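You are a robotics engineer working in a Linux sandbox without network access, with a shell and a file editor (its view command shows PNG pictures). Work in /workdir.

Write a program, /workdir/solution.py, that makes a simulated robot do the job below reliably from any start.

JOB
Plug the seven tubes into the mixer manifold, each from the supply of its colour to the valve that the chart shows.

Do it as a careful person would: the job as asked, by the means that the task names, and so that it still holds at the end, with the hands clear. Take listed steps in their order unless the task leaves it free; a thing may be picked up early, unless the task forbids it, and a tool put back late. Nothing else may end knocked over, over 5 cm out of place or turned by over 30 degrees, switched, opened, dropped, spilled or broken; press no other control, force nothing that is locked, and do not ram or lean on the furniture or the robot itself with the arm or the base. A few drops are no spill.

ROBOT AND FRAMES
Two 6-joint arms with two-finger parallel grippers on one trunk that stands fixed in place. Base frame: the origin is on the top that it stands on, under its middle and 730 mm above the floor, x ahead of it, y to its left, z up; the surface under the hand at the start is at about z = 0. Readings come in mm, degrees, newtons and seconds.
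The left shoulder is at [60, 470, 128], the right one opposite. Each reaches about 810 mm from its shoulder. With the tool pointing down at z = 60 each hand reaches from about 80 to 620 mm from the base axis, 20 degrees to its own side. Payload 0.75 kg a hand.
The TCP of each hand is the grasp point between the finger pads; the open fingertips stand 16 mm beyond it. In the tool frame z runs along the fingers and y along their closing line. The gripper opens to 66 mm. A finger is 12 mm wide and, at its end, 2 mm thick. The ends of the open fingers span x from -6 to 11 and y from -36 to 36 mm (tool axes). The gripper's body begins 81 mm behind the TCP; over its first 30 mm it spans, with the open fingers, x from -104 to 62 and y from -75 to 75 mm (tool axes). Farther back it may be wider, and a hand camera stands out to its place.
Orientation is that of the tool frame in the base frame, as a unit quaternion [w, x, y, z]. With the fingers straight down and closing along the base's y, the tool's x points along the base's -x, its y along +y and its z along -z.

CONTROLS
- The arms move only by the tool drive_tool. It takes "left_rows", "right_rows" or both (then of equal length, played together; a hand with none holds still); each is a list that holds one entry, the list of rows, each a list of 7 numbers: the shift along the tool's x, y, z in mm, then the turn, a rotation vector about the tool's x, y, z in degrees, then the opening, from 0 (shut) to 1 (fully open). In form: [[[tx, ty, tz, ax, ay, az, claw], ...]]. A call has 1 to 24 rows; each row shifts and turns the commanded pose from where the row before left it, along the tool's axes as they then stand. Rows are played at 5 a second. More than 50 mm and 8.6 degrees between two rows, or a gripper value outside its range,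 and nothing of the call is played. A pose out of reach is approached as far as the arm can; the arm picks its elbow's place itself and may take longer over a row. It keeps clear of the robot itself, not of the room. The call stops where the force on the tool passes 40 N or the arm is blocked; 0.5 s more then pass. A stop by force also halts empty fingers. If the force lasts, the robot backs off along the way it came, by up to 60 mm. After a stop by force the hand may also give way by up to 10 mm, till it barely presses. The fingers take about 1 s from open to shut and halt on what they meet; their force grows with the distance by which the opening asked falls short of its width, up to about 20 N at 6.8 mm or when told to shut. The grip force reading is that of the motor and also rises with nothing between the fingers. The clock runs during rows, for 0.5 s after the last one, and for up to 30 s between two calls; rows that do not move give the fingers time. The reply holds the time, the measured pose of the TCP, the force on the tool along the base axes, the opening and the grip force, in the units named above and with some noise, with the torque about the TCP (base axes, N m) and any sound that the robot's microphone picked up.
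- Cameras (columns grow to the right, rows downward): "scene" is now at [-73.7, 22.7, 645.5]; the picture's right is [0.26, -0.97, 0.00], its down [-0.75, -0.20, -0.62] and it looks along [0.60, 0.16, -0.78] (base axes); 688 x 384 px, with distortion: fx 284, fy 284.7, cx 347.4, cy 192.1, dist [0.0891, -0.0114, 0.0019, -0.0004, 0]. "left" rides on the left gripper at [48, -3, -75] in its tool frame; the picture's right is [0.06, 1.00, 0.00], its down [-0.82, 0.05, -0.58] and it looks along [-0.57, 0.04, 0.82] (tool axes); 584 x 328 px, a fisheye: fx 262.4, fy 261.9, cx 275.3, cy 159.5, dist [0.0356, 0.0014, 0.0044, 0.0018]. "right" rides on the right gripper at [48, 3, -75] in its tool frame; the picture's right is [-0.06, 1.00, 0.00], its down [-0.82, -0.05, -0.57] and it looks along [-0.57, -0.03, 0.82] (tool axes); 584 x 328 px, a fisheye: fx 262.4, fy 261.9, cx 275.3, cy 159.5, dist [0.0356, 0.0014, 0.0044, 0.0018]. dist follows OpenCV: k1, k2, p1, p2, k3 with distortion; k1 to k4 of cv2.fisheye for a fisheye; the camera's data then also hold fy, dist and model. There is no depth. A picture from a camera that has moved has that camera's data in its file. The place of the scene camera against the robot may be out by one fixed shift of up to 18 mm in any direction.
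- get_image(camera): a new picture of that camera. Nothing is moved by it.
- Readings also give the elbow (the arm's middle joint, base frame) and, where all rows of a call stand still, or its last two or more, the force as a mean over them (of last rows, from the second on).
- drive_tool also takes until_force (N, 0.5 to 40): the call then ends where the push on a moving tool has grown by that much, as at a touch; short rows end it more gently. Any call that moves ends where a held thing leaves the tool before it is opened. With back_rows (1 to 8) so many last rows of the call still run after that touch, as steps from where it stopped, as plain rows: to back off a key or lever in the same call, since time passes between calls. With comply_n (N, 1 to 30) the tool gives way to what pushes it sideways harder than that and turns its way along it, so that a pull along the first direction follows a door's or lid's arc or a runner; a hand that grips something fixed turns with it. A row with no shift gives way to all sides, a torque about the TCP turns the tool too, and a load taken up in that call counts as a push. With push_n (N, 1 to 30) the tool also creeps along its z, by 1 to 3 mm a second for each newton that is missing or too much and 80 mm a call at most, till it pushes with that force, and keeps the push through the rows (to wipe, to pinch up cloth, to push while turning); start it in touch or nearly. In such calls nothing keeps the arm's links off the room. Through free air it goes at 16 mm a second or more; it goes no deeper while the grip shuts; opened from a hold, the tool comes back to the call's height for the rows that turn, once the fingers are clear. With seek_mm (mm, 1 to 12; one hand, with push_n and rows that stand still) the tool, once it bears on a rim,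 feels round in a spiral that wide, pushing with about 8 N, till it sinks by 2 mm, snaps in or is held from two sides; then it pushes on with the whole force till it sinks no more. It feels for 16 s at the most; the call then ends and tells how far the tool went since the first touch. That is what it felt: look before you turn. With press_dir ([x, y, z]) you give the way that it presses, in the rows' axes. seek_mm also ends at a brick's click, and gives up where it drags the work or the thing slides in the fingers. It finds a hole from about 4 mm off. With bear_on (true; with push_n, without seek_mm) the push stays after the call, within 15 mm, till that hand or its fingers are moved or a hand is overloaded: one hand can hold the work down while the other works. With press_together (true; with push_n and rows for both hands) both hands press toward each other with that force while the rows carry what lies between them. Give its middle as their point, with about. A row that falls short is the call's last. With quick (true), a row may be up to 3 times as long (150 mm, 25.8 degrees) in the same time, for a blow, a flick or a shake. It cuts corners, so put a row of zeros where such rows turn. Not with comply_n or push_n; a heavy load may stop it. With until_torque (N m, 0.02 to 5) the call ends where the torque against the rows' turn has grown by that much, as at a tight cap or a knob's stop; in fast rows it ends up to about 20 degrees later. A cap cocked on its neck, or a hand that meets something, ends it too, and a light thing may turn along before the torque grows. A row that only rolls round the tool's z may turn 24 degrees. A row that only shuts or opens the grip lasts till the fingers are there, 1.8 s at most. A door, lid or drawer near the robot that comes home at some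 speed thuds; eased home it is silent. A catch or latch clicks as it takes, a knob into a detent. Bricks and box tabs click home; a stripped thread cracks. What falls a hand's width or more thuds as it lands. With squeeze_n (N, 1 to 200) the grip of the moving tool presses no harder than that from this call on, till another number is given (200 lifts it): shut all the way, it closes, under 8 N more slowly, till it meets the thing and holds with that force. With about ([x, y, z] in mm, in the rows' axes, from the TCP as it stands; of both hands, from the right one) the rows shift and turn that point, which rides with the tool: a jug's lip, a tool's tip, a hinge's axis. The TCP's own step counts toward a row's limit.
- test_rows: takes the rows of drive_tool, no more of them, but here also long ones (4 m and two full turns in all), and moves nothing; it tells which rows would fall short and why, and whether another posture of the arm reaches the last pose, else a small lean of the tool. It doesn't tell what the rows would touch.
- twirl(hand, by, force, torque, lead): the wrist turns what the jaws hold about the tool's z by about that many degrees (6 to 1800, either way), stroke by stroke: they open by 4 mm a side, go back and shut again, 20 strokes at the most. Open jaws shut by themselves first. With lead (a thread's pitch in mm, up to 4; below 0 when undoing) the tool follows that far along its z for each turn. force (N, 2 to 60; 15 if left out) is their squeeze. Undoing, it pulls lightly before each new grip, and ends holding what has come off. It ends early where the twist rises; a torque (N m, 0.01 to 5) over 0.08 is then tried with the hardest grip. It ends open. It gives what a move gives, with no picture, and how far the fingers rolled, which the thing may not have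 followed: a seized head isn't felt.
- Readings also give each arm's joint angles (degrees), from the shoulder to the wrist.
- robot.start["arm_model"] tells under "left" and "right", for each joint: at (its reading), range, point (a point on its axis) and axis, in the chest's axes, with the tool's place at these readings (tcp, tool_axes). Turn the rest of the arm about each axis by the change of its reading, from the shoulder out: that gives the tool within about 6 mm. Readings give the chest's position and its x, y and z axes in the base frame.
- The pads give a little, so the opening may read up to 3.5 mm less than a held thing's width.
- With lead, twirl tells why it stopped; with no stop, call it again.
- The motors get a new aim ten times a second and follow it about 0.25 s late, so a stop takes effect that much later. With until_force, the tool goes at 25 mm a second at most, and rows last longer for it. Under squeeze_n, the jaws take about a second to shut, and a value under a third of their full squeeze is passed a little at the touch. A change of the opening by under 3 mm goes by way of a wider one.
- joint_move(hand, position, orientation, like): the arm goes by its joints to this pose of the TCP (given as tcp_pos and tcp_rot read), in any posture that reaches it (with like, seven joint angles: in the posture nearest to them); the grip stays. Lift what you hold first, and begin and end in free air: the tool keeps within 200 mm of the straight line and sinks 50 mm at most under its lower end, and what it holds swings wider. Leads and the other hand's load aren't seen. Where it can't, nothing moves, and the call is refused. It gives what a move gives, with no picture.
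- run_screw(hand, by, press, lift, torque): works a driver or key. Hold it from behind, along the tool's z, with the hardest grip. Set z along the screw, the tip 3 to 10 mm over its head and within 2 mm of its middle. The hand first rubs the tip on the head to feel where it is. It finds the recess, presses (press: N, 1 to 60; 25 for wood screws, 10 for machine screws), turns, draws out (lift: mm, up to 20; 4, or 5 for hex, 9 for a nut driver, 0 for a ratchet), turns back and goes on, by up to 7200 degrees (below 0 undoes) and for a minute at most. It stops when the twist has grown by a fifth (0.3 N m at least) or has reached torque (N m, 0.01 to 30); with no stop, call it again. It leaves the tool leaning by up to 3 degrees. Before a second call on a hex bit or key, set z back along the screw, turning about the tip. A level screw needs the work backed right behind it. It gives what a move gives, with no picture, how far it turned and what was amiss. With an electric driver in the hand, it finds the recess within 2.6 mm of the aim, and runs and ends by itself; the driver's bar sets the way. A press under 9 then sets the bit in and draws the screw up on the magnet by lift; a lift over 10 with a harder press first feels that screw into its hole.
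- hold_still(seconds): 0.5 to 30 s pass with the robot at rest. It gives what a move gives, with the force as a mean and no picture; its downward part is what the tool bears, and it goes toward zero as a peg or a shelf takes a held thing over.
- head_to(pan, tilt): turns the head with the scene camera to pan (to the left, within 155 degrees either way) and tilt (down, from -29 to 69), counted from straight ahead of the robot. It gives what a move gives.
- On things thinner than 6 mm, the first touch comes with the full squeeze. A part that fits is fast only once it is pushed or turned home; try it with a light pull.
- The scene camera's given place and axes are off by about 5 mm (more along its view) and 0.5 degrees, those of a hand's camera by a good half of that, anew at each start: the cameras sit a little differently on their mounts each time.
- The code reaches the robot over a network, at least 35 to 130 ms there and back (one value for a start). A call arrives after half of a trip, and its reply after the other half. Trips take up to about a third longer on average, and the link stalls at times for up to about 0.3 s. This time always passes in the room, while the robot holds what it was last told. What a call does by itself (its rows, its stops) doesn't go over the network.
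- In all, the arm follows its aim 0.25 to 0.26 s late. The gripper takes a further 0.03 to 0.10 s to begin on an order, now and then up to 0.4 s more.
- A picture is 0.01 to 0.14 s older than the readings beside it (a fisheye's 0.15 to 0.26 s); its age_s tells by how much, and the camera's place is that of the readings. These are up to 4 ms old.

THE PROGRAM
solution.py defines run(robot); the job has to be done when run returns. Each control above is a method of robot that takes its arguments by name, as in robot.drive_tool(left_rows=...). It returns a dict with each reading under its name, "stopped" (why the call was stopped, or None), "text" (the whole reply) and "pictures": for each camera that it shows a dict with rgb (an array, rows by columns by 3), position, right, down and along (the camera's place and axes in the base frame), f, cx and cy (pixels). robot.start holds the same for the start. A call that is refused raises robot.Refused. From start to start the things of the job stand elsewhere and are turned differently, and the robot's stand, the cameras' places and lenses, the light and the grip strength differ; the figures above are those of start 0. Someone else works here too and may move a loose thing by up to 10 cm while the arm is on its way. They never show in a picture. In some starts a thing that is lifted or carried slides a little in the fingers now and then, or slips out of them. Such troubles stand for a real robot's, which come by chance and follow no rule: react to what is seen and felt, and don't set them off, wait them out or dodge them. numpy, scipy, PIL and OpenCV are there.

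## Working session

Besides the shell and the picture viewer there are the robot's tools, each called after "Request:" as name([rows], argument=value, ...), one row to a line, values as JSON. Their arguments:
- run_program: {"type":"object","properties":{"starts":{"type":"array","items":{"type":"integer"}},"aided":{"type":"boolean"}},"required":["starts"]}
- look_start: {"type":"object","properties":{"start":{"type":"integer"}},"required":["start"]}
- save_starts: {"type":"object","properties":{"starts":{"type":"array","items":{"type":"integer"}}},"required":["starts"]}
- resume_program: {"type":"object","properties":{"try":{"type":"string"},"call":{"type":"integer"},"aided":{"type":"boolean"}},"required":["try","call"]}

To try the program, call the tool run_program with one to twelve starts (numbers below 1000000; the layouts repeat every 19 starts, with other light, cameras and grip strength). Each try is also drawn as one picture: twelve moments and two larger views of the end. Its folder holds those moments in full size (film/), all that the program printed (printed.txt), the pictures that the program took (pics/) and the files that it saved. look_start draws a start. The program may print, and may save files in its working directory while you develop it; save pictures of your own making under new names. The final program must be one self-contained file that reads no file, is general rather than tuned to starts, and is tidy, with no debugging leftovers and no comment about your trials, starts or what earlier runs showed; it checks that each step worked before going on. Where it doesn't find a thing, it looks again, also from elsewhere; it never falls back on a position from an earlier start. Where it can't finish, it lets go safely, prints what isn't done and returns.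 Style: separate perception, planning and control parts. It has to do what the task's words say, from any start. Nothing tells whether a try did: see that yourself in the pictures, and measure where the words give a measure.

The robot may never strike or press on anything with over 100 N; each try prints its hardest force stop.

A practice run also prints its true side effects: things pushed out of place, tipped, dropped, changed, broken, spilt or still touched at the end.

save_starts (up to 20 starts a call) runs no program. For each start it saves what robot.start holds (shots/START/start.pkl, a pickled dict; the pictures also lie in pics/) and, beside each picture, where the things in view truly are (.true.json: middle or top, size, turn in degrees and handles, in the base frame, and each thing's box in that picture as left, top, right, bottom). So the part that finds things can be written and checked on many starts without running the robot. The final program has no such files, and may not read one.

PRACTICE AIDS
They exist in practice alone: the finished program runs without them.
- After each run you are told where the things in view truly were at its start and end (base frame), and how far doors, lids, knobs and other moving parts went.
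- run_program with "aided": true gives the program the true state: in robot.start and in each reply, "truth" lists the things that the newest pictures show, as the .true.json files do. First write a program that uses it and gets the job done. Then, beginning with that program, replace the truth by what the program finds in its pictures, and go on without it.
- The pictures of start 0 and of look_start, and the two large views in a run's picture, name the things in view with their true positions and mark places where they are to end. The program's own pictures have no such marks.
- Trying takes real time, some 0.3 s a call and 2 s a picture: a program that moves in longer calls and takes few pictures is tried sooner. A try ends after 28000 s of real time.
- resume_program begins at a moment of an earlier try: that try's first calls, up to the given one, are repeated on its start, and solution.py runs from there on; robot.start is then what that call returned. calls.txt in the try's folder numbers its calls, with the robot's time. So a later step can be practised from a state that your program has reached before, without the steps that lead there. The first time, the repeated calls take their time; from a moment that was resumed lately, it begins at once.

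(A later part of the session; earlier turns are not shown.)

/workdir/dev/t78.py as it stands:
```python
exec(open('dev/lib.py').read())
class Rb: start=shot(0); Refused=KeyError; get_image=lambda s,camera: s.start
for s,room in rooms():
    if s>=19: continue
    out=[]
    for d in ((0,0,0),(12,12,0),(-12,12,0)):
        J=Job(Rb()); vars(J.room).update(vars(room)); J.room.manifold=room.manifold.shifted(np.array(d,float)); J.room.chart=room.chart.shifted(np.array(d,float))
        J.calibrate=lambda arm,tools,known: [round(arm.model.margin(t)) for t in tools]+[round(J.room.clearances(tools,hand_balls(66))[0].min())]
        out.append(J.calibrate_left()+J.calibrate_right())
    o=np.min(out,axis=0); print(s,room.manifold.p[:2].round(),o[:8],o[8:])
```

```bash
cd /workdir && cat src/00_head.py src/30_kinematics.py src/31_calibration.py src/50_arm.py
```

```text
"""Plugs seven tubes into the mixer manifold as its chart shows.

Both arms are first measured against the manifold with their cameras. Tubes that lie on the
manifold are put aside, and those under it are freed. Each tube is then laid out on the free table
in front of the manifold. The left hand takes one plug at a slant, so that its camera looks along
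the plug, and presses it into the supply till it clicks; the other plug then hangs toward the
robot, where it is taken in the same way and pressed into the valve. A last look checks that no
socket is open. Lengths are in mm and angles in degrees.
"""
import contextlib
import copy
import re
from dataclasses import dataclass
from functools import cached_property, partial
from itertools import product, starmap

import cv2
import numpy as np
from scipy import ndimage
from scipy.optimize import least_squares, linear_sum_assignment
from scipy.spatial import cKDTree
from scipy.spatial.transform import Rotation

# ======================================================================================
# Geometry
# ======================================================================================

X, Y, Z = np.eye(3)


class Setback(Exception):
    """A step did not work; the job goes on from what is then seen."""


def unit(v):
    v = np.asarray(v, float)
    return v / np.maximum(np.linalg.norm(v, axis=-1, keepdims=True), 1e-9)


def turn(axis, degrees):
    return cv2.Rodrigues(unit(axis) * np.radians(degrees))[0]


def turn_by(vector):
    return Rotation.from_rotvec(vector, degrees=True).as_matrix()


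def turn_vector(rotation):
    return Rotation.from_matrix(rotation).as_rotvec(degrees=True)


def heading(degrees):
    a = np.radians(degrees)
    return np.stack([np.cos(a), np.sin(a), np.zeros_like(a)], -1)


def bearing(v):
    return np.degrees(np.arctan2(v[..., 1], v[..., 0]))


def wrap(degrees):
    return (degrees + 180.0) % 360.0 - 180.0


def angle_between(a, b):
    return np.degrees(np.arccos(np.clip(np.sum(unit(a) * unit(b), -1), -1, 1)))


def turn_onto(a, b):
    """The smallest rotation that takes direction a to direction b."""
    return turn(np.cross(a, b), angle_between(a, b))


def ramp(value, zero, one):
    return np.clip((value - zero) / (one - zero), 0, 1)


def length(v):
    return np.linalg.norm(v, axis=-1)


def level(v, z=0.0):
    return np.asarray(v, float) * [1, 1, 0] + z * Z


@dataclass
class Pose:
    """A frame: its origin and its axes as columns. Calling it places points that are given in it."""
    p: np.ndarray
    R: np.ndarray

    def __call__(self, points):
        return np.asarray(points, float) @ self.R.T + self.p

    def __mul__(self, other):
        return Pose(self(other.p), self.R @ other.R)

    def inverse(self):
        return Pose(-self.R.T @ self.p, self.R.T)

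    def local(self, points):
        return (np.asarray(points, float) - self.p) @ self.R

    def shifted(self, by):
        return Pose(self.p + by, self.R)

    def swung(self, pivot, degrees):
        return Pose(pivot, turn(Z, degrees)) * self.shifted(-pivot)

    def backed(self, distance):
        return self.shifted(-distance * self.R[:, 2])


# ======================================================================================
# The things of the job
# ======================================================================================

# Manifold frame: origin in the middle of its top, x from the valves to the supplies.
SUPPLY, VALVE = 0, 1
SOCKETS = np.array([[[x, 38.0 * (3 - i), 0.0] for i in range(7)] for x in (36.0, -36.0)])
RING_RADIUS, HOLE_RADIUS = 14.1, 4.2
MANIFOLD_HEIGHT = 32.0
MANIFOLD_HALF = np.array([74.0, 139.0])

SIDE_WALL, BACK_WALL = 615.0, 680.0

# A finger as its camera sees it, in the tool frame, with y counted from the pad.
FINGER_OUTLINE = [(7.5, 0, 17), (17, 24, -33), (24, 27, -42), (24, 60, -72), (-9, 0, -72), (-7, 0, -25),
                  (-2.5, 0, 17)]
FINGERTIP = np.array([2.5, 0.0, 17.0])
LOWER_TIP = FINGERTIP - 36 * Y

# Chart frame: origin on the table under the fourth disc, x up the sheet.
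DISCS = np.array([[[x, 51.0 * (3 - i), 0.0] for i in range(7)] for x in (221.0, 86.0)])
CHART_SLOPE, CHART_LENGTH, CHART_SIDES = 59.0, 310.0, (-186.0, 233.0)

# Colours relative to the grey of the table.
PAINTS = {"brown": (0.63, 0.39, 0.27), "white": (1.27, 1.27, 1.25), "yellow": (1.25, 1.03, 0.22),
          "green": (0.40, 0.92, 0.48), "orange": (1.30, 0.65, 0.20), "blue": (0.28, 0.58, 1.10),
          "red": (1.15, 0.28, 0.26)}
COLOURS = list(PAINTS)

# A plug's frame: origin in the middle of its eight-sided body, z toward the pin, y across flats.
BODY_HALF, BODY_RADIUS, PIN_TIP, SLEEVE_END = 11.0, 7.5, 25.0, -19.0
TUBE_RADIUS, PLUG_SPACING = 3.0, 238.0
TUBE_OPENING, PLUG_OPENING = 20.0, 28.0


# ======================================================================================
# Planning
# ======================================================================================

# ---- The arms ----

class Kinematics:
    """A six-joint arm with a ball wrist, elbow up."""

    def __init__(self, start, side):
        model = start["arm_model"][side]
        point, at = np.array(model["point"], float), model["at"]
        self.shoulder = point[1] + np.round(start["chest position"])
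        self.sense = np.sign(model["axis"][0][2])
        self.lengths = np.linalg.norm(np.diff([point[1], point[3], point[5], model["tcp"]], axis=0), axis=1)
        upper = turn(Z, -self.sense * at[0]) @ (point[3] - point[1])
        self.crank = np.degrees(np.arctan2(upper[0], upper[2])) - at[1]
        self.limits = np.delete(model["range"], 2, axis=0)

    def pose(self, q):
        waist = turn(Z, self.sense * q[0])
        upper, fore = waist @ turn(Y, q[1] + self.crank), waist @ turn(Y, q[1] + q[2])
        R = fore @ turn(Z, self.sense * q[3]) @ turn(Y, q[4]) @ turn(Z, self.sense * q[5])
        return Pose(self.shoulder + self.lengths @ [upper[:, 2], fore[:, 2], R[:, 2]], R)

    def joints(self, pose):
        """The six joint angles that bring the tool to this pose."""
        a, b, c = self.lengths
        wrist = pose.p - c * pose.R[:, 2] - self.shoulder
        d = np.clip(np.linalg.norm(wrist), 50, a + b - 0.01)
        slope = angle_between(wrist, Z)
        upper = slope - np.degrees(np.arccos((a * a + d * d - b * b) / (2 * a * d)))
        fore = slope + np.degrees(np.arccos((b * b + d * d - a * a) / (2 * b * d)))
        W = (turn(Z, bearing(wrist)) @ turn(Y, fore)).T @ pose.R
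        return np.array([self.sense * bearing(wrist), upper - self.crank, fore - upper + self.crank,
                         self.sense * bearing(W[:, 2]), angle_between(W[:, 2], Z),
                         self.sense * bearing(W[2] * [-1, 1, 1])])

    def torques(self, q, force):
        """The joint torques (N m) with which the tool exerts this force."""
        levers = [self.pose(q + 0.01 * joint).p for joint in np.eye(6)] - self.pose(q).p
        return levers @ force / np.radians(0.01) / 1000

    def margin(self, pose):
        """Degrees left to a joint limit, a stretched or folded arm, a straight wrist or the wall."""
        q = self.joints(pose)
        elbow = self.shoulder + self.lengths[0] * np.sin(np.radians(q[1])) * heading(self.sense * q[0])
        wrist = pose.p - self.lengths[2] * pose.R[:, 2]
        return min((q - self.limits[:, 0]).min(), (self.limits[:, 1] - q).min(), q[2] - self.crank - 15, 162 - q[2],
                   q[4] - 10, (SIDE_WALL - 60 - elbow[1]) / 5, (length(level(wrist - self.shoulder)) - 60) / 3)


def grip_axes(pin, side, slant):
    """Tool axes for a plug whose pin points along pin, with the hand slanted toward side."""
    pin = unit(pin)
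    side = unit(side - np.dot(side, pin) * pin)
    c, s = np.cos(np.radians(slant)), np.sin(np.radians(slant))
    z, x = c * pin - s * side, -s * pin - c * side
    return np.column_stack([x, np.cross(z, x), z])


def upright_axes(camera_bearing, lean=0.0):
    """Fingers down, the camera on the given side of them; they lean toward it by lean."""
    return turn(Z, camera_bearing) @ turn(Y, -lean) @ np.diag([1.0, -1.0, -1.0])


def calibrate(model, mount, sightings, manifold, known):
    """Joint offsets, camera mount and manifold pose that agree best with the sightings.

    A sighting is the joint readings and the camera's pose against the manifold. With known,
    the manifold's pose is trusted.
    """
    trust = np.array([1.0 if known else 0.2, 0.4, 0.4, 3, 3, 3] + [2.5] * 3 + [0.25] * 3
                     + ([3, 3, 1, 0.4, 0.4, 0.5] if known else [20, 20, 1, 0.5, 0.5, 3]))

    def unpack(x):
        return (x[:6], Pose(x[6:9], turn_by(x[9:12])) * mount,
                Pose(manifold.p + x[12:15], turn_by(x[15:]) @ manifold.R))

    def misfits(x):
        offsets, camera, board = unpack(x)
        errors = [(board * seen * camera.inverse()).inverse() * model.pose(q + offsets) for q, seen in sightings]
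        return np.array([np.append(e.p, 3 * turn_vector(e.R)) for e in errors])

    x = least_squares(lambda x: np.append(misfits(x) / 0.3, x / trust), np.zeros(18), loss="soft_l1", f_scale=2).x
    return (*unpack(x), length(misfits(x)))


def waist_offsets(shoulders, manifolds):
    """An arm cannot see how far its waist is off; these two turns make the arms agree on the manifold."""
    left, right = (np.cross(Z, manifold.p - shoulder)[:2] for shoulder, manifold in zip(shoulders, manifolds))
    return np.degrees(np.linalg.solve(np.column_stack([left, -right]), (manifolds[1].p - manifolds[0].p)[:2]))


# ======================================================================================
# Control
# ======================================================================================

class Arm:
    """Drives one arm to true poses, making up for its joints' offsets, sag and friction."""

    # Degrees by which a joint's command must lead: for weight, for friction, and for each N m.
    SAG = np.array([0.0, -0.5, 0.0, 0.3, 0.0, -0.1])
    PLAY = np.array([0.08, 0.7, 0.45, 0.2, 0.3, 0.15])
    GIVE = np.array([0.55, 0.2, 0.26, 0.7, 0.7, 0.0])

    def __init__(self, robot, side, room):
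        self.robot, self.side, self.room, self.other = robot, side, room, None
        self.model = Kinematics(robot.start, side)
        self.reading = robot.start
        self.offsets, self.sense, self.trim = np.zeros(6), np.zeros(6), np.zeros(3)
        self.aim = self.goal = self.reported
        self.opening = min(self.width, 66.0)
        self.mount = self.reported.inverse() * View(self.picture()).pose

    def read(self, name):
        return np.array(self.reading[f"{self.side}_{name}"], float)

    @property
    def reported(self):
        return Pose(self.read("tcp_pos"), Rotation.from_quat(np.roll(self.read("tcp_rot"), -1)).as_matrix())

    @property
    def pose(self):
        return self.model.pose(self.model.joints(self.reported) + self.offsets)

    @property
    def width(self):
        return float(self.read("width"))

    def correct(self, offsets):
        self.goal = self.model.pose(self.model.joints(self.goal) + offsets - self.offsets)
        self.offsets = offsets

    def picture(self):
        return self.robot.get_image(camera=self.side)["pictures"][self.side]

    def look(self):
        view = View(self.picture())
        view.pose = self.pose * self.mount
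        view.hide_fingers(self.pose, self.width)
        return view

    def play(self, aims):
        """Commands these poses, one a row; returns what was heard meanwhile."""
        steps = [self.aim]
        for aim in aims:
            last = steps[-1]
            swing = turn_vector(last.R.T @ aim.R)
            count = int(max(length(aim.p - last.p) / 48, length(swing) / 8.4)) + 1
            steps += [Pose(last.p + t * (aim.p - last.p), last.R @ turn_by(t * swing))
                      for t in np.arange(1, count + 1) / count]
        heard = []
        for first in range(0, len(steps) - 1, 24):
            part = steps[first:first + 25]
            rows = [[*a.local(b.p).round(6).tolist(), *turn_vector(a.R.T @ b.R).round(6).tolist(), self.opening / 66.0]
                    for a, b in zip(part, part[1:])]
            self.reading = self.robot.drive_tool(**{f"{self.side}_rows": [rows]})
            self.aim = part[-1]
            heard += re.findall(r"heard: (.*)", self.reading["text"])
            if self.reading["stopped"] or "out of reach" in self.reading["text"]:
                stopped = self.reading["stopped"]
                for arm in (self.other, self) if stopped else (self,):
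                    arm.restart(self.reading)
                raise Setback(f"the {self.side} arm fell short: {stopped or 'out of reach'}")
        return " ".join(heard)

    def restart(self, reading):
        """Lets commands count from where the tool has got to; after a stop, both arms need that."""
        self.reading = reading
        self.aim, self.goal, self.trim = self.reported, self.pose, np.zeros(3)
        place, axes, joints = (self.read(name).tolist() for name in ("tcp_pos", "tcp_rot", "joint angles"))
        with contextlib.suppress(self.robot.Refused):
            self.reading = self.robot.joint_move(hand=self.side, position=place, orientation=axes, like=joints)

    def follow(self, path, rest=0, force=None):
        """Goes through these true poses, exerting force if given, and stays for rest rows."""
        aims, before = [], self.model.joints(self.goal.shifted(self.trim))
        for pose in path:
            q = self.model.joints(pose.shifted(self.trim))
            self.sense = np.clip(self.sense + (q - before) / 0.05, -1, 1)
            command = q - self.offsets + self.SAG + self.PLAY * self.sense
            if force is not None:
                command += self.GIVE * self.model.torques(q, force)
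            aims.append(self.model.pose(np.clip(command, *(self.model.limits + [1, -1]).T)))
            before = q
        self.goal = path[-1]
        return self.play(aims + aims[-1:] * rest)

    def move(self, *stops, step=30.0, rest=0, force=None):
        return self.follow(path_through(self.model, [self.goal, *stops], step), rest, force)

    def travel(self, goal, load=(), step=30.0):
        """Goes to goal by a free way; load is the balls of what the hand carries."""
        self.trim = np.zeros(3)
        balls = np.vstack([hand_balls(max(self.width, self.opening)), *load])
        self.follow(plan_route(self.room, self.model, self.goal, goal, balls, step), rest=1)
        if length(self.error()) > 25:
            self.restart(self.reading)
            raise Setback(f"the {self.side} hand is not where it was sent")

    def error(self, point=(0, 0, 0)):
        return self.pose(point) - self.goal(point)

    def approach(self, goal, step, point=(0, 0, 0)):
        """Moves on from free air, making up for how far this point of the tool is off now."""
        error = 0.8 * self.error(point)
        self.trim, self.goal = self.trim - error, self.goal.shifted(error)
        return self.move(goal, step=step)

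    def lower_to_touch(self, most):
        for _ in range(2 * most):
            if self.read("contact_force")[2] < 5:
                self.move(self.goal.shifted(-0.5 * Z))

    def grip(self, opening):
        self.opening = opening
        self.play([self.aim] * 2)
        return self.width
```

```bash
cd /workdir && cat src/32_room.py src/33_grips.py
```

```text
# ---- Free space and paths ----

def box_distance(points, low, high):
    beyond = np.maximum(np.asarray(low) - points, points - np.asarray(high))
    return length(np.maximum(beyond, 0)) + np.minimum(beyond.max(-1), 0)


def hand_balls(width):
    """Balls (x, y, z, radius in the tool frame) that fill the hand."""
    finger = np.array([(-0.5, 1, 15, 2), (5.5, 1, 15, 2), (2.5, 2, 6, 5), (2.5, 5, -4, 8), (3, 9, -18, 11),
                       (8, 14, -42, 17), (0, 22, -72, 21)]) + [0, width / 2, 0, 0]
    body = [(0, -28, -98, 30), (0, 28, -98, 30), (50, 0, -80, 16), (-82, 0, -108, 29), (-45, 0, -115, 24),
            (0, 0, -145, 36), (0, 0, -200, 42)]
    return np.vstack([finger, finger * [1, -1, 1, 1], body])


def tube_balls(points):
    """Balls along a tube, from pin to pin."""
    ends = [points[i] + np.outer([5, 10, 16, 22], unit(points[i] - points[j])) for i, j in ((0, 5), (-1, -6))]
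    points = np.vstack([points, *ends])
    in_plug = length(points[:, None] - [end[0] for end in ends]).min(1) < 14
    return np.column_stack([points, np.where(in_plug, BODY_RADIUS, TUBE_RADIUS)])


def drooping_balls(grip, overhang):
    """Balls in the tool frame along a tube that hangs from the fingers to both sides."""
    reach = np.linspace(-overhang, overhang, 13)[:, None]
    return np.insert(0.85 * (reach * unit(level(grip.R[:, 0])) - np.abs(reach) * Z) @ grip.R, 3, 10, axis=1)


def bent_tube(first, second):
    """The likely course of a tube between two plug poses."""
    t = np.linspace(0, 1, 100)[:, None]
    a, b = first(SLEEVE_END * Z), second(SLEEVE_END * Z)
    for handle in range(30, 160, 4):
        c, d = a - handle * first.R[:, 2], b - handle * second.R[:, 2]
        curve = (1 - t) ** 3 * a + 3 * t * (1 - t) * ((1 - t) * c + t * d) + t ** 3 * b
        if length(np.diff(curve, axis=0)).sum() > PLUG_SPACING + 2 * SLEEVE_END:
            break
    return np.vstack([np.linspace(first.p, a, 10), curve, np.linspace(b, second.p, 10)])


class Room:
    """What is known of the bench: the fixtures, and where each tube lies or is plugged."""

    LIMITS = np.array([(-60, -470, -1e3), (BACK_WALL, SIDE_WALL, 1e3)])

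    def __init__(self):
        self.manifold = self.home = self.chart = None
        self.supplies, self.valves = [], []
        self.courses = {}
        self.plugged = {}
        self.carried = set()

    def socket_of(self, colour, row):
        return row, (self.supplies, self.valves)[row].index(colour)

    def seat(self, socket):
        """The pose of a plug that is home in the socket."""
        return self.manifold * Pose(SOCKETS[socket] + BODY_HALF * Z, plug_axes(-Z, X))

    def move_manifold(self, pose):
        shift, self.manifold = pose * self.manifold.inverse(), pose
        self.courses.update({colour: shift(self.courses[colour]) for colour in self.plugged.values()})

    def footprint_distance(self, points):
        return box_distance(self.manifold.local(points)[:, :2], -MANIFOLD_HALF, MANIFOLD_HALF)

    def pinned_points(self, tube):
        """The tube's points under the manifold, in the manifold's frame."""
        under = (self.footprint_distance(tube.points) < 2.5) & (tube.points[:, 2] < 12)
        return self.manifold.local(tube.points[under & (tube.colour not in self.carried)])

    def whereabouts(self, colour):
        """Points near which a tube is looked for: the manifold, and its last known course."""
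        return np.vstack([self.manifold(SOCKETS[VALVE]), self.courses.get(colour, self.manifold.p)])

    def highest(self, colour):
        """How high a loose tube can lie; one that has slipped from the hand may lean on those that stand."""
        return 170 if colour in self.carried and self.plugged else 52

    def solid_distance(self, points):
        """Distance from the walls, the manifold, the chart and the robot's stands."""
        half = np.append(MANIFOLD_HALF, 0)
        distances = [
            -box_distance(points, *self.LIMITS),
            box_distance(self.manifold.local(points), -half - 80 * Z, half),
            box_distance(self.chart.local(points), (-100, CHART_SIDES[0], -200), (CHART_LENGTH, CHART_SIDES[1], 5)),
            length(points[..., :2]) - 50,
            box_distance(np.abs(points), (0, 365, -50), (165, 575, 80))]
        return np.min(distances, axis=0)

    def tube_distance(self, points, skip=()):
        balls = [tube_balls(course) for colour, course in self.courses.items() if colour not in skip]
        if not balls:
            return np.full(np.shape(points)[:-1], 1e3)
        balls = np.vstack(balls)
        distance, nearest = cKDTree(balls[:, :3]).query(points)
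        return distance - balls[nearest, 3]

    def clearances(self, tools, balls, skip=()):
        """For each tool pose, the distance of the hand's balls from solid things and from tubes."""
        centres, radii = np.array([tool(balls[:, :3]) for tool in tools]), balls[:, 3]
        above = np.where(radii > 15, centres[..., 2], 1e3)
        return ((np.minimum(self.solid_distance(centres), above) - radii).min(1),
                (self.tube_distance(centres, skip) - radii).min(1))


def direct_path(model, start, goal, step=30.0):
    """Poses that swing evenly round the shoulder, with the wrist's joints turning evenly too."""
    q0, q1 = model.joints(start), model.joints(goal)
    ends = np.array([start.p, goal.p]) - level(model.shoulder)
    polar = np.column_stack([length(level(ends)), bearing(ends), ends[:, 2]])
    count = int(max(length(goal.p - start.p) / step, np.abs(q1 - q0).max() / 12)) + 1
    while True:
        path = [Pose(level(model.shoulder + radius * heading(angle), z), model.pose(q).R)
                for (radius, angle, z), q in zip(np.linspace(*polar, count + 1), np.linspace(q0, q1, count + 1))]
        swing = max(length(turn_vector(a.R.T @ b.R)) for a, b in zip(path, path[1:])) / min(7.5, step / 2)
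        if swing <= 1:
            return path[1:]
        count = int(count * swing) + 1


def path_through(model, stops, step=30.0):
    legs = [(a, b) for a, b in zip(stops, stops[1:]) if not (np.allclose(a.p, b.p) and np.allclose(a.R, b.R))]
    return [pose for a, b in legs for pose in direct_path(model, a, b, step)] or stops[-1:]


def detours(room, model, start, goal):
    """Lists of stops between two poses, from the shortest way to the widest."""
    def upright(pose):
        out = level(pose.p - model.shoulder)
        return Pose(pose.p + max(320 - length(out), 0) * unit(out), turn_onto(pose.R[:, 2], -Z) @ pose.R)

    outer = max(room.manifold.local([start.p, goal.p])[:, 1], key=abs)
    corner = room.manifold(np.append((MANIFOLD_HALF + 70) * [-1, np.sign(outer)], 0))
    lifted = [[Pose(level(end.p, max(end.p[2], top)), end.R) for end in (start, goal)] for top in range(20, 330, 50)]
    yield from lifted
    for a, b in lifted:
        across = direct_path(model, a, b)
        middle = across[len(across) // 2]
        inward = 70 * unit(level(room.manifold(-150 * X) - middle.p))
        yield from ([a, Pose(level(corner, max(a.p[2], b.p[2])), middle.R), b], [a, upright(middle), b], [a], [b],
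                    [a, a.shifted(inward), b.shifted(inward), b], [upright(a), b], [a, upright(b)],
                    [upright(a), upright(b)])


def plan_route(room, model, start, goal, balls, step):
    """The first path that keeps the hand clear, or else the one that comes nearest to it."""
    need = np.minimum(np.min(room.clearances([start, goal], balls), axis=0) - 3, 25)
    least = min(model.margin(start) - 2, 0)
    routes = []
    for stops in detours(room, model, start, goal):
        if min(map(model.margin, stops)) < least:
            continue
        path = path_through(model, [start, *stops, goal], step)
        places = np.array([pose.p for pose in path])
        wanted = np.min([need[i] + 0.15 * length(places - end.p) for i, end in enumerate((start, goal))], axis=0)
        clearances = room.clearances(path, balls)
        if clearances[0].min() < min(*need, 0) - 10 or min(map(model.margin, path)) < least:
            continue
        solid, loose = clearances - np.minimum(wanted, 25)
        slack = min(solid.min(), 0.5 * loose.min())
        if slack >= 0:
            return path
        routes.append((slack, path))
    if not routes:
        raise Setback("the arm has no free way")
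    return max(routes, key=lambda route: route[0] - 0.03 * len(route[1]))[1]


# ---- Views, grips and places ----

def view_pose(mount, eye, target, top):
    """The tool pose from which its camera at eye sees target between the fingertips."""
    along = unit(target - eye)
    right = unit(np.cross(along, top))
    axes = np.column_stack([right, np.cross(along, right), along]) @ turn(X, -10)
    return Pose(eye, axes) * mount.inverse()


def plan_views(room, arm, target, height, tops, lead=0.0):
    """Two tool poses side by side above target, the pictures' top toward one of the bearings."""
    inward = unit(level(arm.model.shoulder - target))
    now = arm.model.joints(arm.goal)
    pairs, scores = [], []
    for top, back, closer, aside, rise in product(heading(np.array(tops)), (-20, 40), (-70, 0, 60, 120), (-50, 0, 50),
                                                  (height, 0.8 * height)):
        eye = target + rise * Z + (back + lead) * top + closer * inward
        tools = [view_pose(arm.mount, eye + (aside + side) * np.cross(Z, top), target + lead * top, top)
                 for side in (-45, 45)]
        pairs.append(tools)
        scores.append(3 * min(*map(arm.model.margin, tools), 10) - 0.02 * np.abs(arm.model.joints(tools[0]) - now).max()
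                      - 0.04 * abs(closer) - 0.12 * abs(aside) + 0.08 * rise)
    clear = np.min(room.clearances(sum(pairs, []), hand_balls(66)), axis=0).reshape(-1, 2).min(1)
    return pairs[np.argmax(scores + np.minimum(clear, 25))]


def plug_grip(slant, depth):
    """The tool in a plug's frame: it comes from +x, and its tips reach depth mm past the axis."""
    R = grip_axes(Z, X, slant)
    return Pose(-depth * X - R @ FINGER_OUTLINE[0], R)


TABLE_GRIP, AIR_GRIP = plug_grip(42, BODY_RADIUS + 2), plug_grip(48, BODY_RADIUS + 2)


def grip_in_reach(model, plug, grip):
    """The tool's pose at a plug; where the wrist is at its end, the closing fingers turn the plug a little."""
    tools = [(plug * grip).swung(plug.p, angle) for angle in (0, -5, 5, -10, 10, -15, 15, -20, 20)]
    return max(tools, key=lambda tool: min(model.margin(tool), 2))


def straight_course(place):
    return place(np.outer(np.linspace(-0.5, 0.5, 25), (PLUG_SPACING + 2 * PIN_TIP) * X) + BODY_RADIUS * Z)


def plan_stage(room, colour):
    """Where to lay a tube in front of the manifold so that the plug at its +x end can be taken."""
    places = [Pose(np.array([x, room.manifold.p[1] + y, 0.0]), turn(Z, angle))
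              for x, y, angle in product(range(70, 260, 10), range(-100, 1, 20), (65, 75, 85))]
    courses = np.array([straight_course(place) for place in places])
    tools = [place * Pose(PLUG_SPACING / 2 * X + BODY_RADIUS * Z, plug_axes(X)) * TABLE_GRIP for place in places]
    solid, loose = room.clearances(tools, hand_balls(PLUG_OPENING), [colour])
    scores = (np.minimum(solid, 14) + np.minimum(loose, 14)
              + 0.7 * np.minimum(room.solid_distance(courses).min(1), 55)
              + 0.3 * np.minimum(room.tube_distance(courses, [colour]).min(1), 25)
              - [0.02 * length(place.p[:2] - (190, 130)) + 0.05 * abs(bearing(place.R[:, 0]) - 80) for place in places])
    return places[scores.argmax()]


def lies_at(tube, place):
    frame = tube.frame
    return length(frame.p - place.p) < 35 and abs(frame.R[:, 0] @ place.R[:, 1]) < 0.2


def plan_aside(room, tube, bounds):
    """A free place beside the manifold, within the bounds in which the tubes lay at first."""
    places = [Pose(np.array([x, y, 0.0]), turn(Z, angle))
              for x, y, angle in product(range(150, 560, 30), range(-200, 590, 10), range(-30, 31, 10))]
    courses = np.array([straight_course(place) for place in places])
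    gaps = np.array([room.solid_distance(courses), room.tube_distance(courses, [tube.colour])]).min(-1)
    hand_gaps = room.solid_distance(courses[:, 12] + 120 * Z)
    scores = ((3 * np.minimum(gaps, 16) + 0.3 * np.minimum(gaps, 40)).sum(0) + 4 * np.minimum(hand_gaps, 75)
              - 0.4 * np.maximum(box_distance(courses[..., :2], *bounds), 0).max(1)
              - 0.04 * length(courses[:, 12] - tube.frame.p))
    return places[scores.argmax()]


def leant_into_reach(model, tool):
    """The tool, leant about its fingertips toward or from the shoulder till it is in reach; else None."""
    tips = tool(FINGERTIP)
    for lean in (0, 10, -10, 20, -20, 30, -30):
        R = turn(np.cross(tips - model.shoulder, Z), lean) @ tool.R
        leant = Pose(tips - R @ FINGERTIP, R)
        if model.margin(leant) > 8 and angle_between(R[:, 2], -Z) < 50:
            return leant
    return None


def tube_grips(room, tube, indices, opening):
    """Tool poses that take a lying tube at one of these points, the best first, each with its index."""
    grips, costs = [], []
    for i in indices:
        along = level(tube.direction(i))
        tips = level(tube.points[i], tube.points[i, 2] - 7 if tube.points[i, 2] > 9 else 0.0)
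        for flip, lean, tilt in product((0, 180), (-30, -15, 0, 15, 30), (-14, 0, 14)):
            R = turn(along, tilt) @ upright_axes(bearing(along) + flip, lean)
            grips.append((Pose(tips - R @ FINGERTIP + np.abs(R[2]) @ [5, opening / 3, 0] * Z, R), i))
            costs.append(0.25 * abs(i - np.mean(indices)) + 0.15 * abs(lean) + 0.4 * abs(tilt)
                         + 20 * (tube.seen[i] < 0.3))
    balls = np.vstack([hand_balls(opening), np.append(FINGERTIP - 4 * Z, 6)])
    solid, loose = room.clearances([grip for grip, _ in grips], balls, [tube.colour])
    scores = 2 * np.minimum(solid, 10) + 0.2 * np.minimum(solid, 25) + 2 * np.minimum(loose, 6) - costs
    return [grips[k] for k in np.argsort(-scores)[:200] if solid[k] > -2]


def can_approach(model, grip):
    return min(model.margin(grip.backed(distance)) for distance in (0, 50)) > 4


def plan_carry(room, model, tube, place):
    """Tool poses that take a tube, lift it, bring it over place and set it down, and its overhang."""
    about = wrap(bearing(place.p - room.manifold.p) - bearing(tube.frame.p - room.manifold.p))
    carries = [Pose(place.p, place.R @ turn(Z, flip)) * tube.frame.inverse() for flip in (0, 180)]
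    carry = min(carries, key=lambda c: abs(wrap(bearing(c.R[:, 0]) - about)))
    for grip, i in tube_grips(room, tube, range(12, len(tube.points) - 11, 3), TUBE_OPENING):
        overhang = 2 * max(i, len(tube.points) - i)
        lift = (overhang + 10) * Z
        down = carry * grip
        down = down.shifted((6 - down(FINGERTIP)[2]) * Z)
        stops = [grip] + [leant_into_reach(model, pose) for pose in (grip.shifted(lift), down.shifted(lift), down)]
        if (all(stops) and can_approach(model, grip)
                and room.clearances(stops[1:], hand_balls(TUBE_OPENING + 10))[0].min() > 5
                and np.abs(np.diff([model.joints(stop) for stop in stops], axis=0)).max() < 200):
            return stops, overhang
    raise Setback(f"the {tube.colour} tube is out of reach")


def plan_lever(room, model, side, x, yaw=0):
    """The open hand with its lower fingertip under the manifold's left (side 1) or right end."""
    R = room.manifold.R @ turn(Z, 90 + 90 * side + yaw) @ turn(X, -32) @ np.column_stack([-X, Z, Y])
    lever = Pose(level(room.manifold([x, side * (MANIFOLD_HALF[1] - 6), 0])) - R @ LOWER_TIP, R)
    if not can_approach(model, lever):
        raise Setback("the manifold cannot be levered up")
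    return lever


def plan_swing(room, model, tube):
    """For a tube deep under the manifold's right end: the lever's x and yaw, a grip on a plug, and its goal.

    That plug swings round the other one, so that the tube stays straight. The lever is turned
    away from the tube, which could catch in its finger. Of a tube that lies right across, only
    the front half is swung out: the lever bars the rest.
    """
    exits = room.pinned_points(tube)[[0, -1]]
    if np.ptp(exits[:, 0]) > 1.5 * MANIFOLD_HALF[0] and exits[:, 1].min() > 3 - MANIFOLD_HALF[1]:
        end, lever, past = exits[:, 0].argmin(), (MANIFOLD_HALF[0] - 12, 15), (30, -MANIFOLD_HALF[1], 0)
    else:
        end = exits[:, 1].argmax()
        lever, past = np.sign(exits[end, 0]) * np.array([-50, -45]), (exits[end, 0], -MANIFOLD_HALF[1] - 28, 0)
    plug, pivot = tube.points[[-end, end - 1]]
    ahead = unit(level(room.manifold(past) - pivot))
    too_far = max(3 - room.solid_distance(pivot + (length(plug - pivot) + PIN_TIP) * ahead), 0)
    for grip, _ in tube_grips(room, tube, np.flatnonzero(length(tube.points - plug) < 10), PLUG_OPENING):
        out = grip.swung(pivot, bearing(ahead) - bearing(plug - pivot))
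        out = leant_into_reach(model, out.shifted((6 - out(FINGERTIP)[2]) * Z - too_far * ahead))
        if (out and can_approach(model, grip) and room.clearances([out], hand_balls(PLUG_OPENING))[0].min() > 0
                and np.abs(model.joints(out) - model.joints(grip)).max() < 120):
            return lever, grip, out
    raise Setback(f"the {tube.colour} tube cannot be drawn from under the manifold")


def lies_on(upper, lower, views):
    """Whether the first tube crosses on top of the second."""
    a, b = tube_balls(upper.points), tube_balls(lower.points)
    overlap = a[:, None, 3] + b[:, 3] - 2 - length(a[:, None, :2] - b[:, :2])
    i, j = np.nonzero(overlap > max(0, overlap.max() - 2))
    if not len(i):
        return False
    seen = [np.append(tube.seen, np.repeat(tube.seen[[0, -1]], 4)) for tube in (upper, lower)]
    breaks = np.mean([colour_break(view, lower, upper) - colour_break(view, upper, lower) for view in views])
    return 4 * breaks + np.mean(np.clip(a[i, 2] - b[j, 2], -6, 6) / 12 + seen[0][i] - seen[1][j]) > 0


def plan_hanging_grip(room, model, colour, plug, supply):
    """The side from which the hand can best take a hanging plug; None if there is none."""
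    pin, options = plug.R[:, 2], []
    for roll in range(-90, 91, 15):
        side = turn(pin, roll) @ (unit(level(plug.p - supply.p)) + Z)
        grip = Pose(plug.p, plug_axes(pin, side)) * AIR_GRIP
        tools = [grip.backed(back) for back in (0, 30, 70)]
        solid, loose = np.min(room.clearances(tools, hand_balls(PLUG_OPENING), [colour]), axis=1)
        margin = min(map(model.margin, tools))
        twist = angle_between(turn_onto(pin, -Z) @ plug_axes(pin, side)[:, 0], -X)
        if solid > 1 and loose > -6 and margin > 2 and model.joints(grip)[5] < 60:
            score = min(solid, 10) + 2 * min(loose, 8) + min(margin, 10) - 0.06 * twist - 0.08 * abs(roll)
            options.append((score, side))
    return max(options, key=lambda option: option[0])[1] if options else None


def leaning(side, toward=0.0, degrees=0.0):
    """Axes of a plug with the hand at one bearing and the tube leaning toward another."""
    return turn(heading(toward + 90), degrees) @ plug_axes(-Z, heading(side))


def plan_way(room, model, colour, seat, held, sides, path_to):
    """The hand's bearing from a socket, the first of sides with room enough and a path, and that path."""
    def score(side):
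        tool = Pose(seat.p, leaning(side)) * held.inverse()
        tools = [tool, tool.shifted(40 * Z), tool.backed(40)]
        balls = hand_balls(PLUG_OPENING)
        solid = room.clearances(tools, balls[balls[:, 3] > 15])[0].min()
        loose = room.clearances(tools, balls, [colour])[1].min()
        return 2 * min(solid, 10) + 0.5 * min(loose, 0) + 3 * min(*map(model.margin, tools), 8)

    for side in sorted(sides, key=lambda side: 0.1 * abs(side - sides[0]) - score(side)):
        if path := path_to(side):
            return side, path
    raise Setback(f"the arm cannot bring the {colour} plug to its socket")


def first_in_reach(model, held, plans, adjust=lambda tool: tool):
    """The tool's path for the first list of plug poses that the arm can follow; None if there is none."""
    best, chosen = 0.0, None
    for stops in plans:
        tools = [stop * held.inverse() for stop in stops]
        if np.abs(np.diff([model.joints(tool) for tool in tools], axis=0)).max() > 170:
            continue
        path = [adjust(tool) for tool in path_through(model, tools, step=14)]
        margin = min(*map(model.margin, path[2:]), 4)
        if margin > best:
            best, chosen = margin, path
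        if best == 4:
            break
    return chosen


def plan_raise(model, held, start, seat, side):
    """From the table to above a supply, so that the tube comes to bend toward the robot."""
    return first_in_reach(model, held, (
        [start, Pose(start.p + [15, -40, 110], turn(Z, yaw) @ start.R),
         Pose(np.array([max(start.p[0] + 60, 260), y, 200]), leaning(62, toward, 55)),
         Pose(np.array([seat.p[0] - 40, min(seat.p[1], y + 100), 230]), leaning(side + 10, 175, 35)),
         Pose(level(seat.p, 160), leaning(side, 170, 20)), Pose(seat.p + 55 * Z, leaning(side, 170, 8))]
        for yaw, toward, y in product((-10, -25, 0), (205, 220, 235), (120, 60))))


def plan_arch(model, held, start, supply, seat, side):
    """Bends a tube from its supply over the other tubes to above its valve.

    The plug goes round the supply and never across it, which would kink the tube.
    """
    out, toward = bearing(np.array([start.p, seat.p]) - supply.p) % 360

    def stop(way, distance, height, lean, twist):
        return Pose(level(supply.p, height) + distance * heading(way),
                    leaning(side + twist + 0.3 * (way - side), way + 180, lean))

    def stops(swing, lean, twist):
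        arc = np.linspace((out + swing, lean), (toward, lean - 10), 2 + int(abs(out + swing - toward) / 60))
        return [start, stop(out + swing, 160, max(120, start.p[2] + 25), 55, twist),
                *(stop(way, 125, 175, tilt, twist) for way, tilt in arc),
                stop(toward, length(seat.p - supply.p) + 15, 135, 20, twist / 2), Pose(seat.p + 55 * Z, leaning(side))]

    def slackened(tool):
        """The tool, brought so near the supply that the tube does not draw tight."""
        bend = (SLEEVE_END - 30) * Z
        span = supply(bend) - (tool * held)(bend)
        return tool.shifted(max(length(span) - 0.6 * PLUG_SPACING, 0) * unit(span))

    plans = starmap(stops, product((0, 20, 40, -30), (70, 55), (0, 25, -25)))
    return first_in_reach(model, held, plans, slackened)
```

```bash
cd /workdir && python3 dev/t78.py; cat dev/x4.py; cat dev/x1.py | head -80; ls; ls runs 2>/dev/null | tail -20
```

```text
0 [396. 173.] [22 35 19 26 29 34 11 47] [-14  33  20 -14  28  23  43]
1 [351. 178.] [17 31 18 23 25 32  5 47] [-14  33  27  16  33  31  43]
2 [395. 190.] [20 33 18 25 27 32  9 47] [-14  35   9 -14  25  14  43]
4 [370. 188.] [18 31 18 24 25 31  6 47] [-14  34  18  -1  29  23  43]
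5 [276. 175.] [10 26 15 18 19 31 -1 43] [-14  34  38  36  25  39  43]
6 [430. 190.] [23 35 19 26 30 33 13 47] [-14  31 -14 -14  11  -8  43]
7 [381. 199.] [17 31 18 23 25 30  6 47] [-14  35   7 -14  25  13  43]
8 [340. 198.] [13 27 17 21 22 28  1 46] [-14  35  19  10  31  25  43]
9 [337. 195.] [14 28 17 21 22 29  1 47] [-14  35  21  13  32  27  43]
10 [390. 187.] [20 33 18 25 27 32  8 47] [-14  34  13 -14  26  17  43]
11 [365. 190.] [17 30 18 23 25 31  5 47] [-14  34  18   0  29  23  43]
13 [372. 199.] [17 30 18 23 24 29  5 47] [-14  36  10 -14  26  16  43]
14 [341. 186.] [15 29 17 22 23 30  3 47] [-14  34  25  16  33  30  43]
15 [387. 197.] [18 31 18 24 26 30  7 47] [-14  35   6 -14  24  12  43]
17 [429. 180.] [24 34 19 27 31 35 13 47] [-14  34   3 -14  18   6  43]
18 [374. 185.] [18 32 18 24 26 32  7 47] [-14  34  19  -2  29  23  43]
VERBOSE=('unpin',)
@debugged
def run(robot):
    job=DBG['job']=Job(robot); job.prepare(); job.attempt(job.clear_manifold); job.survey()
def _pic(r,arm,*a,**k):
    names=[f.name for f in traceback.extract_stack()]
    if 'unpin' in names and not {'lower_to_touch','take_tube','travel'}&set(names) and 'move' in names:
        j=DBG['job']; j.right.look() if j.right.goal.p[1]>-60 else j.scene()
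_wrap(Arm,'follow',_pic)
VERBOSE=()
_rec('plan_swing', lambda r, room, m, t: '%s lever %s grip %s out %s' % (t.colour, r[0], r[1].p, r[2].p))
_rec('plan_lever', lambda r, room, m, s, x, *y: '%s %s M %s %s' % (x, s, room.manifold.p, turn_vector(room.manifold.R)))
_wrap(Room,'pinned_points',lambda r,room,t: len(r) and say('pinned',t.colour,r[0],r[-1]))
_init=Setback.__init__
def _si(s,*a):
    _init(s,*a); say('SETBACK',[f.name for f in traceback.extract_stack() if f.name not in('g','_si')][-4:],*a, DBG['job'].left.read('joint angles') if 'job' in DBG else '')
Setback.__init__=_si
_wrap(Job,'__init__',lambda r,job,*a: DBG.update(job=job))
_rec('hole_contrasts', lambda r,*a: round(float(r.max()),2))
_run=run
@debugged
def run(robot):
    _run(robot); DBG['job'].scene()
__pycache__
dev
keep
pics
runs
shots
solution.py
src
start0
v
054_start0
054_start1
054_start11
054_start17
054_start2
054_start5
054_start7
054_start9
055_start11
055_start13
055_start2
055_start3
055_start5
055_start9
056_start11
056_start13
056_start24
056_start5
056_start6
056_start9
```

```bash
cd /workdir && cat runs/056_start6/printed.txt | cut -c1-220 | head -60; cat src/11_manifold.py
```

```text
[9 11] track_manifold (1, '[-16.6  -3.8  -2.7] [-2.8  3.7  3. ]')
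[11 15] track_manifold (2, '[-1.1 -2.4  0.1] [-0.3 -0.6  0. ]')
[13 18] track_manifold (3, '[-0.7 -0.2 -0.2] [ 0.1 -0.2  0.2]')
[15 20] track_manifold (4, '[ 0.2 -0.   0.2] [ 0.1  0.1 -0. ]')
[18 30] track_manifold (5, '[-0.3  0.1 -0.2] [-0.1  0.2  0. ]')
[18 30] cal [ 0.   0.2 -0.1 -4.  -0.8 -1.2] [ 48.   -5.5 -75.2] [435.9 195.6  32.3] [0.3 0.5 0.2 0.3 0.2]
[20 33] track_manifold (6, '[ 0.4 -0.8  0.6] [-0.  -0.2  0. ]')
[20 33] cal [ 0.   0.1  0.1 -3.9 -0.9 -1.2] [ 48.   -5.5 -75.3] [435.3 195.6  32.5] [0.4 0.4 0.3 0.5 0.4 0.4]
[22 35] track_manifold (7, '[-0.6 -0.1 -0.1] [ 0.1  0.1 -0. ]')
[22 35] cal [ 0.   0.1  0.1 -3.9 -0.8 -1.2] [ 48.   -5.5 -75.2] [435.3 195.5  32.6] [0.4 0.5 0.3 0.5 0.4 0.5 0.3]
[26 48] track_manifold (8, '[-9.5 -9.3 -0.9] [-0.  -1.1  0.2]')
[29 56] track_manifold (9, '[ -8.2 -10.3  -2.7] [ 0.9 -0.9 -0.7]')
[31 61] track_manifold (10, '[-7.8 -9.9 -0.6] [ 0.3 -0.8 -0.7]')
[31 61] SETBACK ['prepare', 'calibrate_arms', 'calibrate_right', 'calibrate'] the right arm could not be measured against the manifold [ -2.8 -24.2   0.   93.4   4.2 110.6  -1.7]
Setback: the right arm could not be measured against the manifold.
Not done: brown supply, brown valve, white supply, white valve, yellow supply, yellow valve, green supply, green valve, orange supply, orange valve, blue supply, blue valve, red supply, red valve.
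[33 66] real 65.39602661132812
                                                                                                                                                                                                                            


# ---- The manifold ----

def find_manifold(view):
    """Searches the whole table for the two rows of rings; None if they are not in view."""
    step = 2.0
    grid = level_grid((60, 720), (-400, 640), MANIFOLD_HEIGHT, step)
    uv = view.project(grid)
    top = sample(blur(view.rgb, 0.6), uv)
    radius = np.hypot(*np.mgrid[-10:11, -10:11]) * step
    ring = blur((radius > HOLE_RADIUS) & (radius < RING_RADIUS), 0.7)
    light = np.log(top.max(-1) + 15)
    match = np.pad(cv2.matchTemplate(light, ring, cv2.TM_CCOEFF_NORMED), 10)
    match = blur(cv2.dilate(np.clip(match, 0, 1) ** 3 * sample(view.clear, uv), np.ones((3, 3))), 0.8)
    best, pose = 2.5, None
    for yaw in np.arange(-90, 90, 1.5):
        R = turn(Z, yaw)
        offsets = np.round(SOCKETS.reshape(-1, 3) @ R.T / step).astype(int)
        votes = sum(np.roll(match, (-i, -j), (0, 1)) for i, j, _ in offsets)
        if votes.max() > best:
            best, pose = votes.max(), Pose(grid[np.unravel_index(votes.argmax(), votes.shape)], R)
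    if pose is None:
        return None
    colourful = np.ptp(ring_colours(view, pose), axis=-1).mean(-1)
    if colourful[VALVE] > colourful[SUPPLY]:
        pose = Pose(pose.p, pose.R @ turn(Z, 180))
    return fit_manifold(view, pose, (), (15.0, 0.4))


def ring_colours(view, pose):
    return np.median(view.at(view.balanced, pose(SOCKETS[:, :, None] + 9.5 * heading(np.arange(0, 360, 20)))), axis=2)


def track_manifold(view, guess, supplies, taken, reach):
    """Finds the manifold in a hand's picture within reach of a guess; colours tell the rings apart."""
    spokes = heading(np.arange(22.5, 360, 45))
    spots = SOCKETS[:, :, None] + np.multiply.outer([10.5, 17.5], spokes)[:, None, None]
    paints = np.array([[PAINTS[name] for name in supplies], [PAINTS["white"]] * 7])[:, :, None]
    shifts = level_grid((-reach, reach + 1), (-reach, reach + 1), 0, 3).reshape(-1, 3)
    wide = (-1, 0, 1) if reach > 15 else (0,)
    best, pose = 0.0, None
    for rise, yaw in product(wide, wide):
        turned = guess * Pose(10.0 * rise * Z, turn(Z, 4 * yaw))
        uv = view.project(turned(spots[:, None] + shifts[:, None, None, None]))
        ring, ground = sample(view.balanced, uv) + 0.05
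        seen = sample(view.clear, uv).min(0)
        match = np.clip(np.log(ring.max(-1) / ground.max(-1)), -0.3, 0.5) * ramp(angle_between(ring, paints), 22, 8)
        scores = ((match - 0.15) * seen).sum((1, 2, 3))
        if scores.max() > best:
            best, pose = scores.max(), Pose(turned(shifts[scores.argmax()]), turned.R)
    for slack in ((20.0, 6.0),) * 2 if reach > 15 else ((3.0, 0.3),):
        pose = pose and fit_manifold(view, pose, taken, slack)
    return pose


def ring_outline(taken):
    """Points on the rings' borders, with the directions that lead from ring to dark."""
    points, outward = [], []
    for socket in np.ndindex(2, 7):
        spokes = heading(np.arange(0, 360, 10))
        points.append(SOCKETS[socket] + RING_RADIUS * spokes)
        outward.append(spokes)
        if socket not in taken:
            points.append(SOCKETS[socket] + HOLE_RADIUS * spokes[::3])
            outward.append(-spokes[::3])
    return np.concatenate(points), np.concatenate(outward)


def fit_manifold(view, guess, taken, slack):
    """Fits the ring borders near a guess; slack is how far (mm, degrees) that is trusted."""
    points, outward = ring_outline(taken)
    rgb = blur(view.rgb, 0.6)
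    light = rgb.max(-1) + 0.5 * np.maximum(rgb[..., 0] - rgb[..., 2], 0)

    def profile(pose, base, offsets):
        uv = view.project(pose(base[..., None, :] + offsets[:, None] * outward[:, None]))
        return uv, sample(light, uv), sample(view.clear, uv).min(-1) > 0.99

    shifts = level_grid((-3, 4), (-3, 4), 0, 1.5).reshape(-1, 3)
    _, values, seen = profile(guess, points + shifts[:, None], np.array([-2.0, 2.0]))
    contrast = np.clip(np.log((values[..., 0] + 10) / (values[..., 1] + 10)), -0.3, 0.5)
    x = np.append(shifts[(contrast * seen).sum(-1).argmax()], np.zeros(3))
    pivot = points[seen.any(0)].mean(0) if seen.any() else np.zeros(3)

    def moved(x):
        R = turn_by(x[3:])
        return guess * Pose(x[:3] + pivot - R @ pivot, R)

    rows = np.arange(len(points))
    for span in (4.0, 3.0, 2.5, 2.5):
        uv, values, seen = profile(moved(x), points, np.linspace(-span, span, 21))
        fall = values[:, :-2] - values[:, 2:]
        k = fall[:, 1:-1].argmax(1) + 1
        a, b, c = fall[rows, k - 1], fall[rows, k], fall[rows, k + 1]
        part = np.clip(0.5 * (a - c) / np.minimum(a - 2 * b + c, -1e-3), -1, 1)
        edge = uv[rows, k + 1] + part[:, None] * (uv[rows, k + 2] - uv[rows, k]) / 2
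        along = view.project(moved(x)(points + np.cross(Z, outward))) - uv[:, 10]
        normal = unit(along[:, ::-1] * [1, -1])
        good = seen & (values[:, :3].mean(1) > 1.25 * values[:, -3:].mean(1) + 8)
        if good.sum() < 25:
            return None

        def misfit(x):
            return ((view.project(moved(x)(points[good])) - edge[good]) * normal[good]).sum(1)

        def residuals(x):
            r, soft = misfit(x), span / 5
            return np.concatenate([np.sign(r) * soft * np.sqrt(np.log1p((r / soft) ** 2)),
                                   x[:3] / slack[0], x[3:] / slack[1]])

        x = least_squares(residuals, x, max_nfev=25).x
    agree = np.sum(np.abs(misfit(x)) < 0.9)
    return moved(x) if agree >= max(25, 0.25 * seen.sum()) else None


def shifted_manifold(view, last):
    """Where the scene picture shows the dark top now, if that is clearly not where it last was."""
    rim = np.array([(x, y, 0) for x, y in product(np.linspace(-1, 1, 9), np.linspace(-1, 1, 13))
                    if 1 in (abs(x), abs(y))])
    inside, outside = (rim * np.append(MANIFOLD_HALF + margin, 0) for margin in (-7, 9))
    dark = ramp(view.balanced.min(-1), 0.7, 0.45)

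    def scores(R, places):
        inner, outer = (view.at(dark, places[:, None] + points @ R.T) for points in (inside, outside))
        return (inner - 0.5 * outer).mean(1)

    best, pose = scores(last.R, last.p + level_grid((-6, 7), (-6, 7), 0, 3).reshape(-1, 3)).max() + 0.1, None
    places = last.p + level_grid((-120, 121), (-120, 121), 0, 4).reshape(-1, 3)
    for yaw in range(-30, 31, 3):
        found = scores(turn(Z, yaw) @ last.R, places)
        if found.max() > best:
            best, pose = found.max(), Pose(places[found.argmax()], turn(Z, yaw) @ last.R)
    return pose


def hole_contrasts(view, manifold):
    """For each socket, how much darker its middle is than the ring all round it."""
    middles = SOCKETS[:, :, None] + level_grid((-3, 4), (-3, 4), 0, 1).reshape(-1, 3)
    circles = np.multiply.outer([1.5, 7], heading(np.arange(0, 360, 30)))
    spots = manifold(middles[..., None, :] + circles[:, None, None, None])
    hole, ring = view.at(view.balanced.max(-1), spots) + 0.02
    return ((1 - hole.mean(-1) / ring.min(-1)) * view.sees(spots[1]).all(-1)).max(-1)
```

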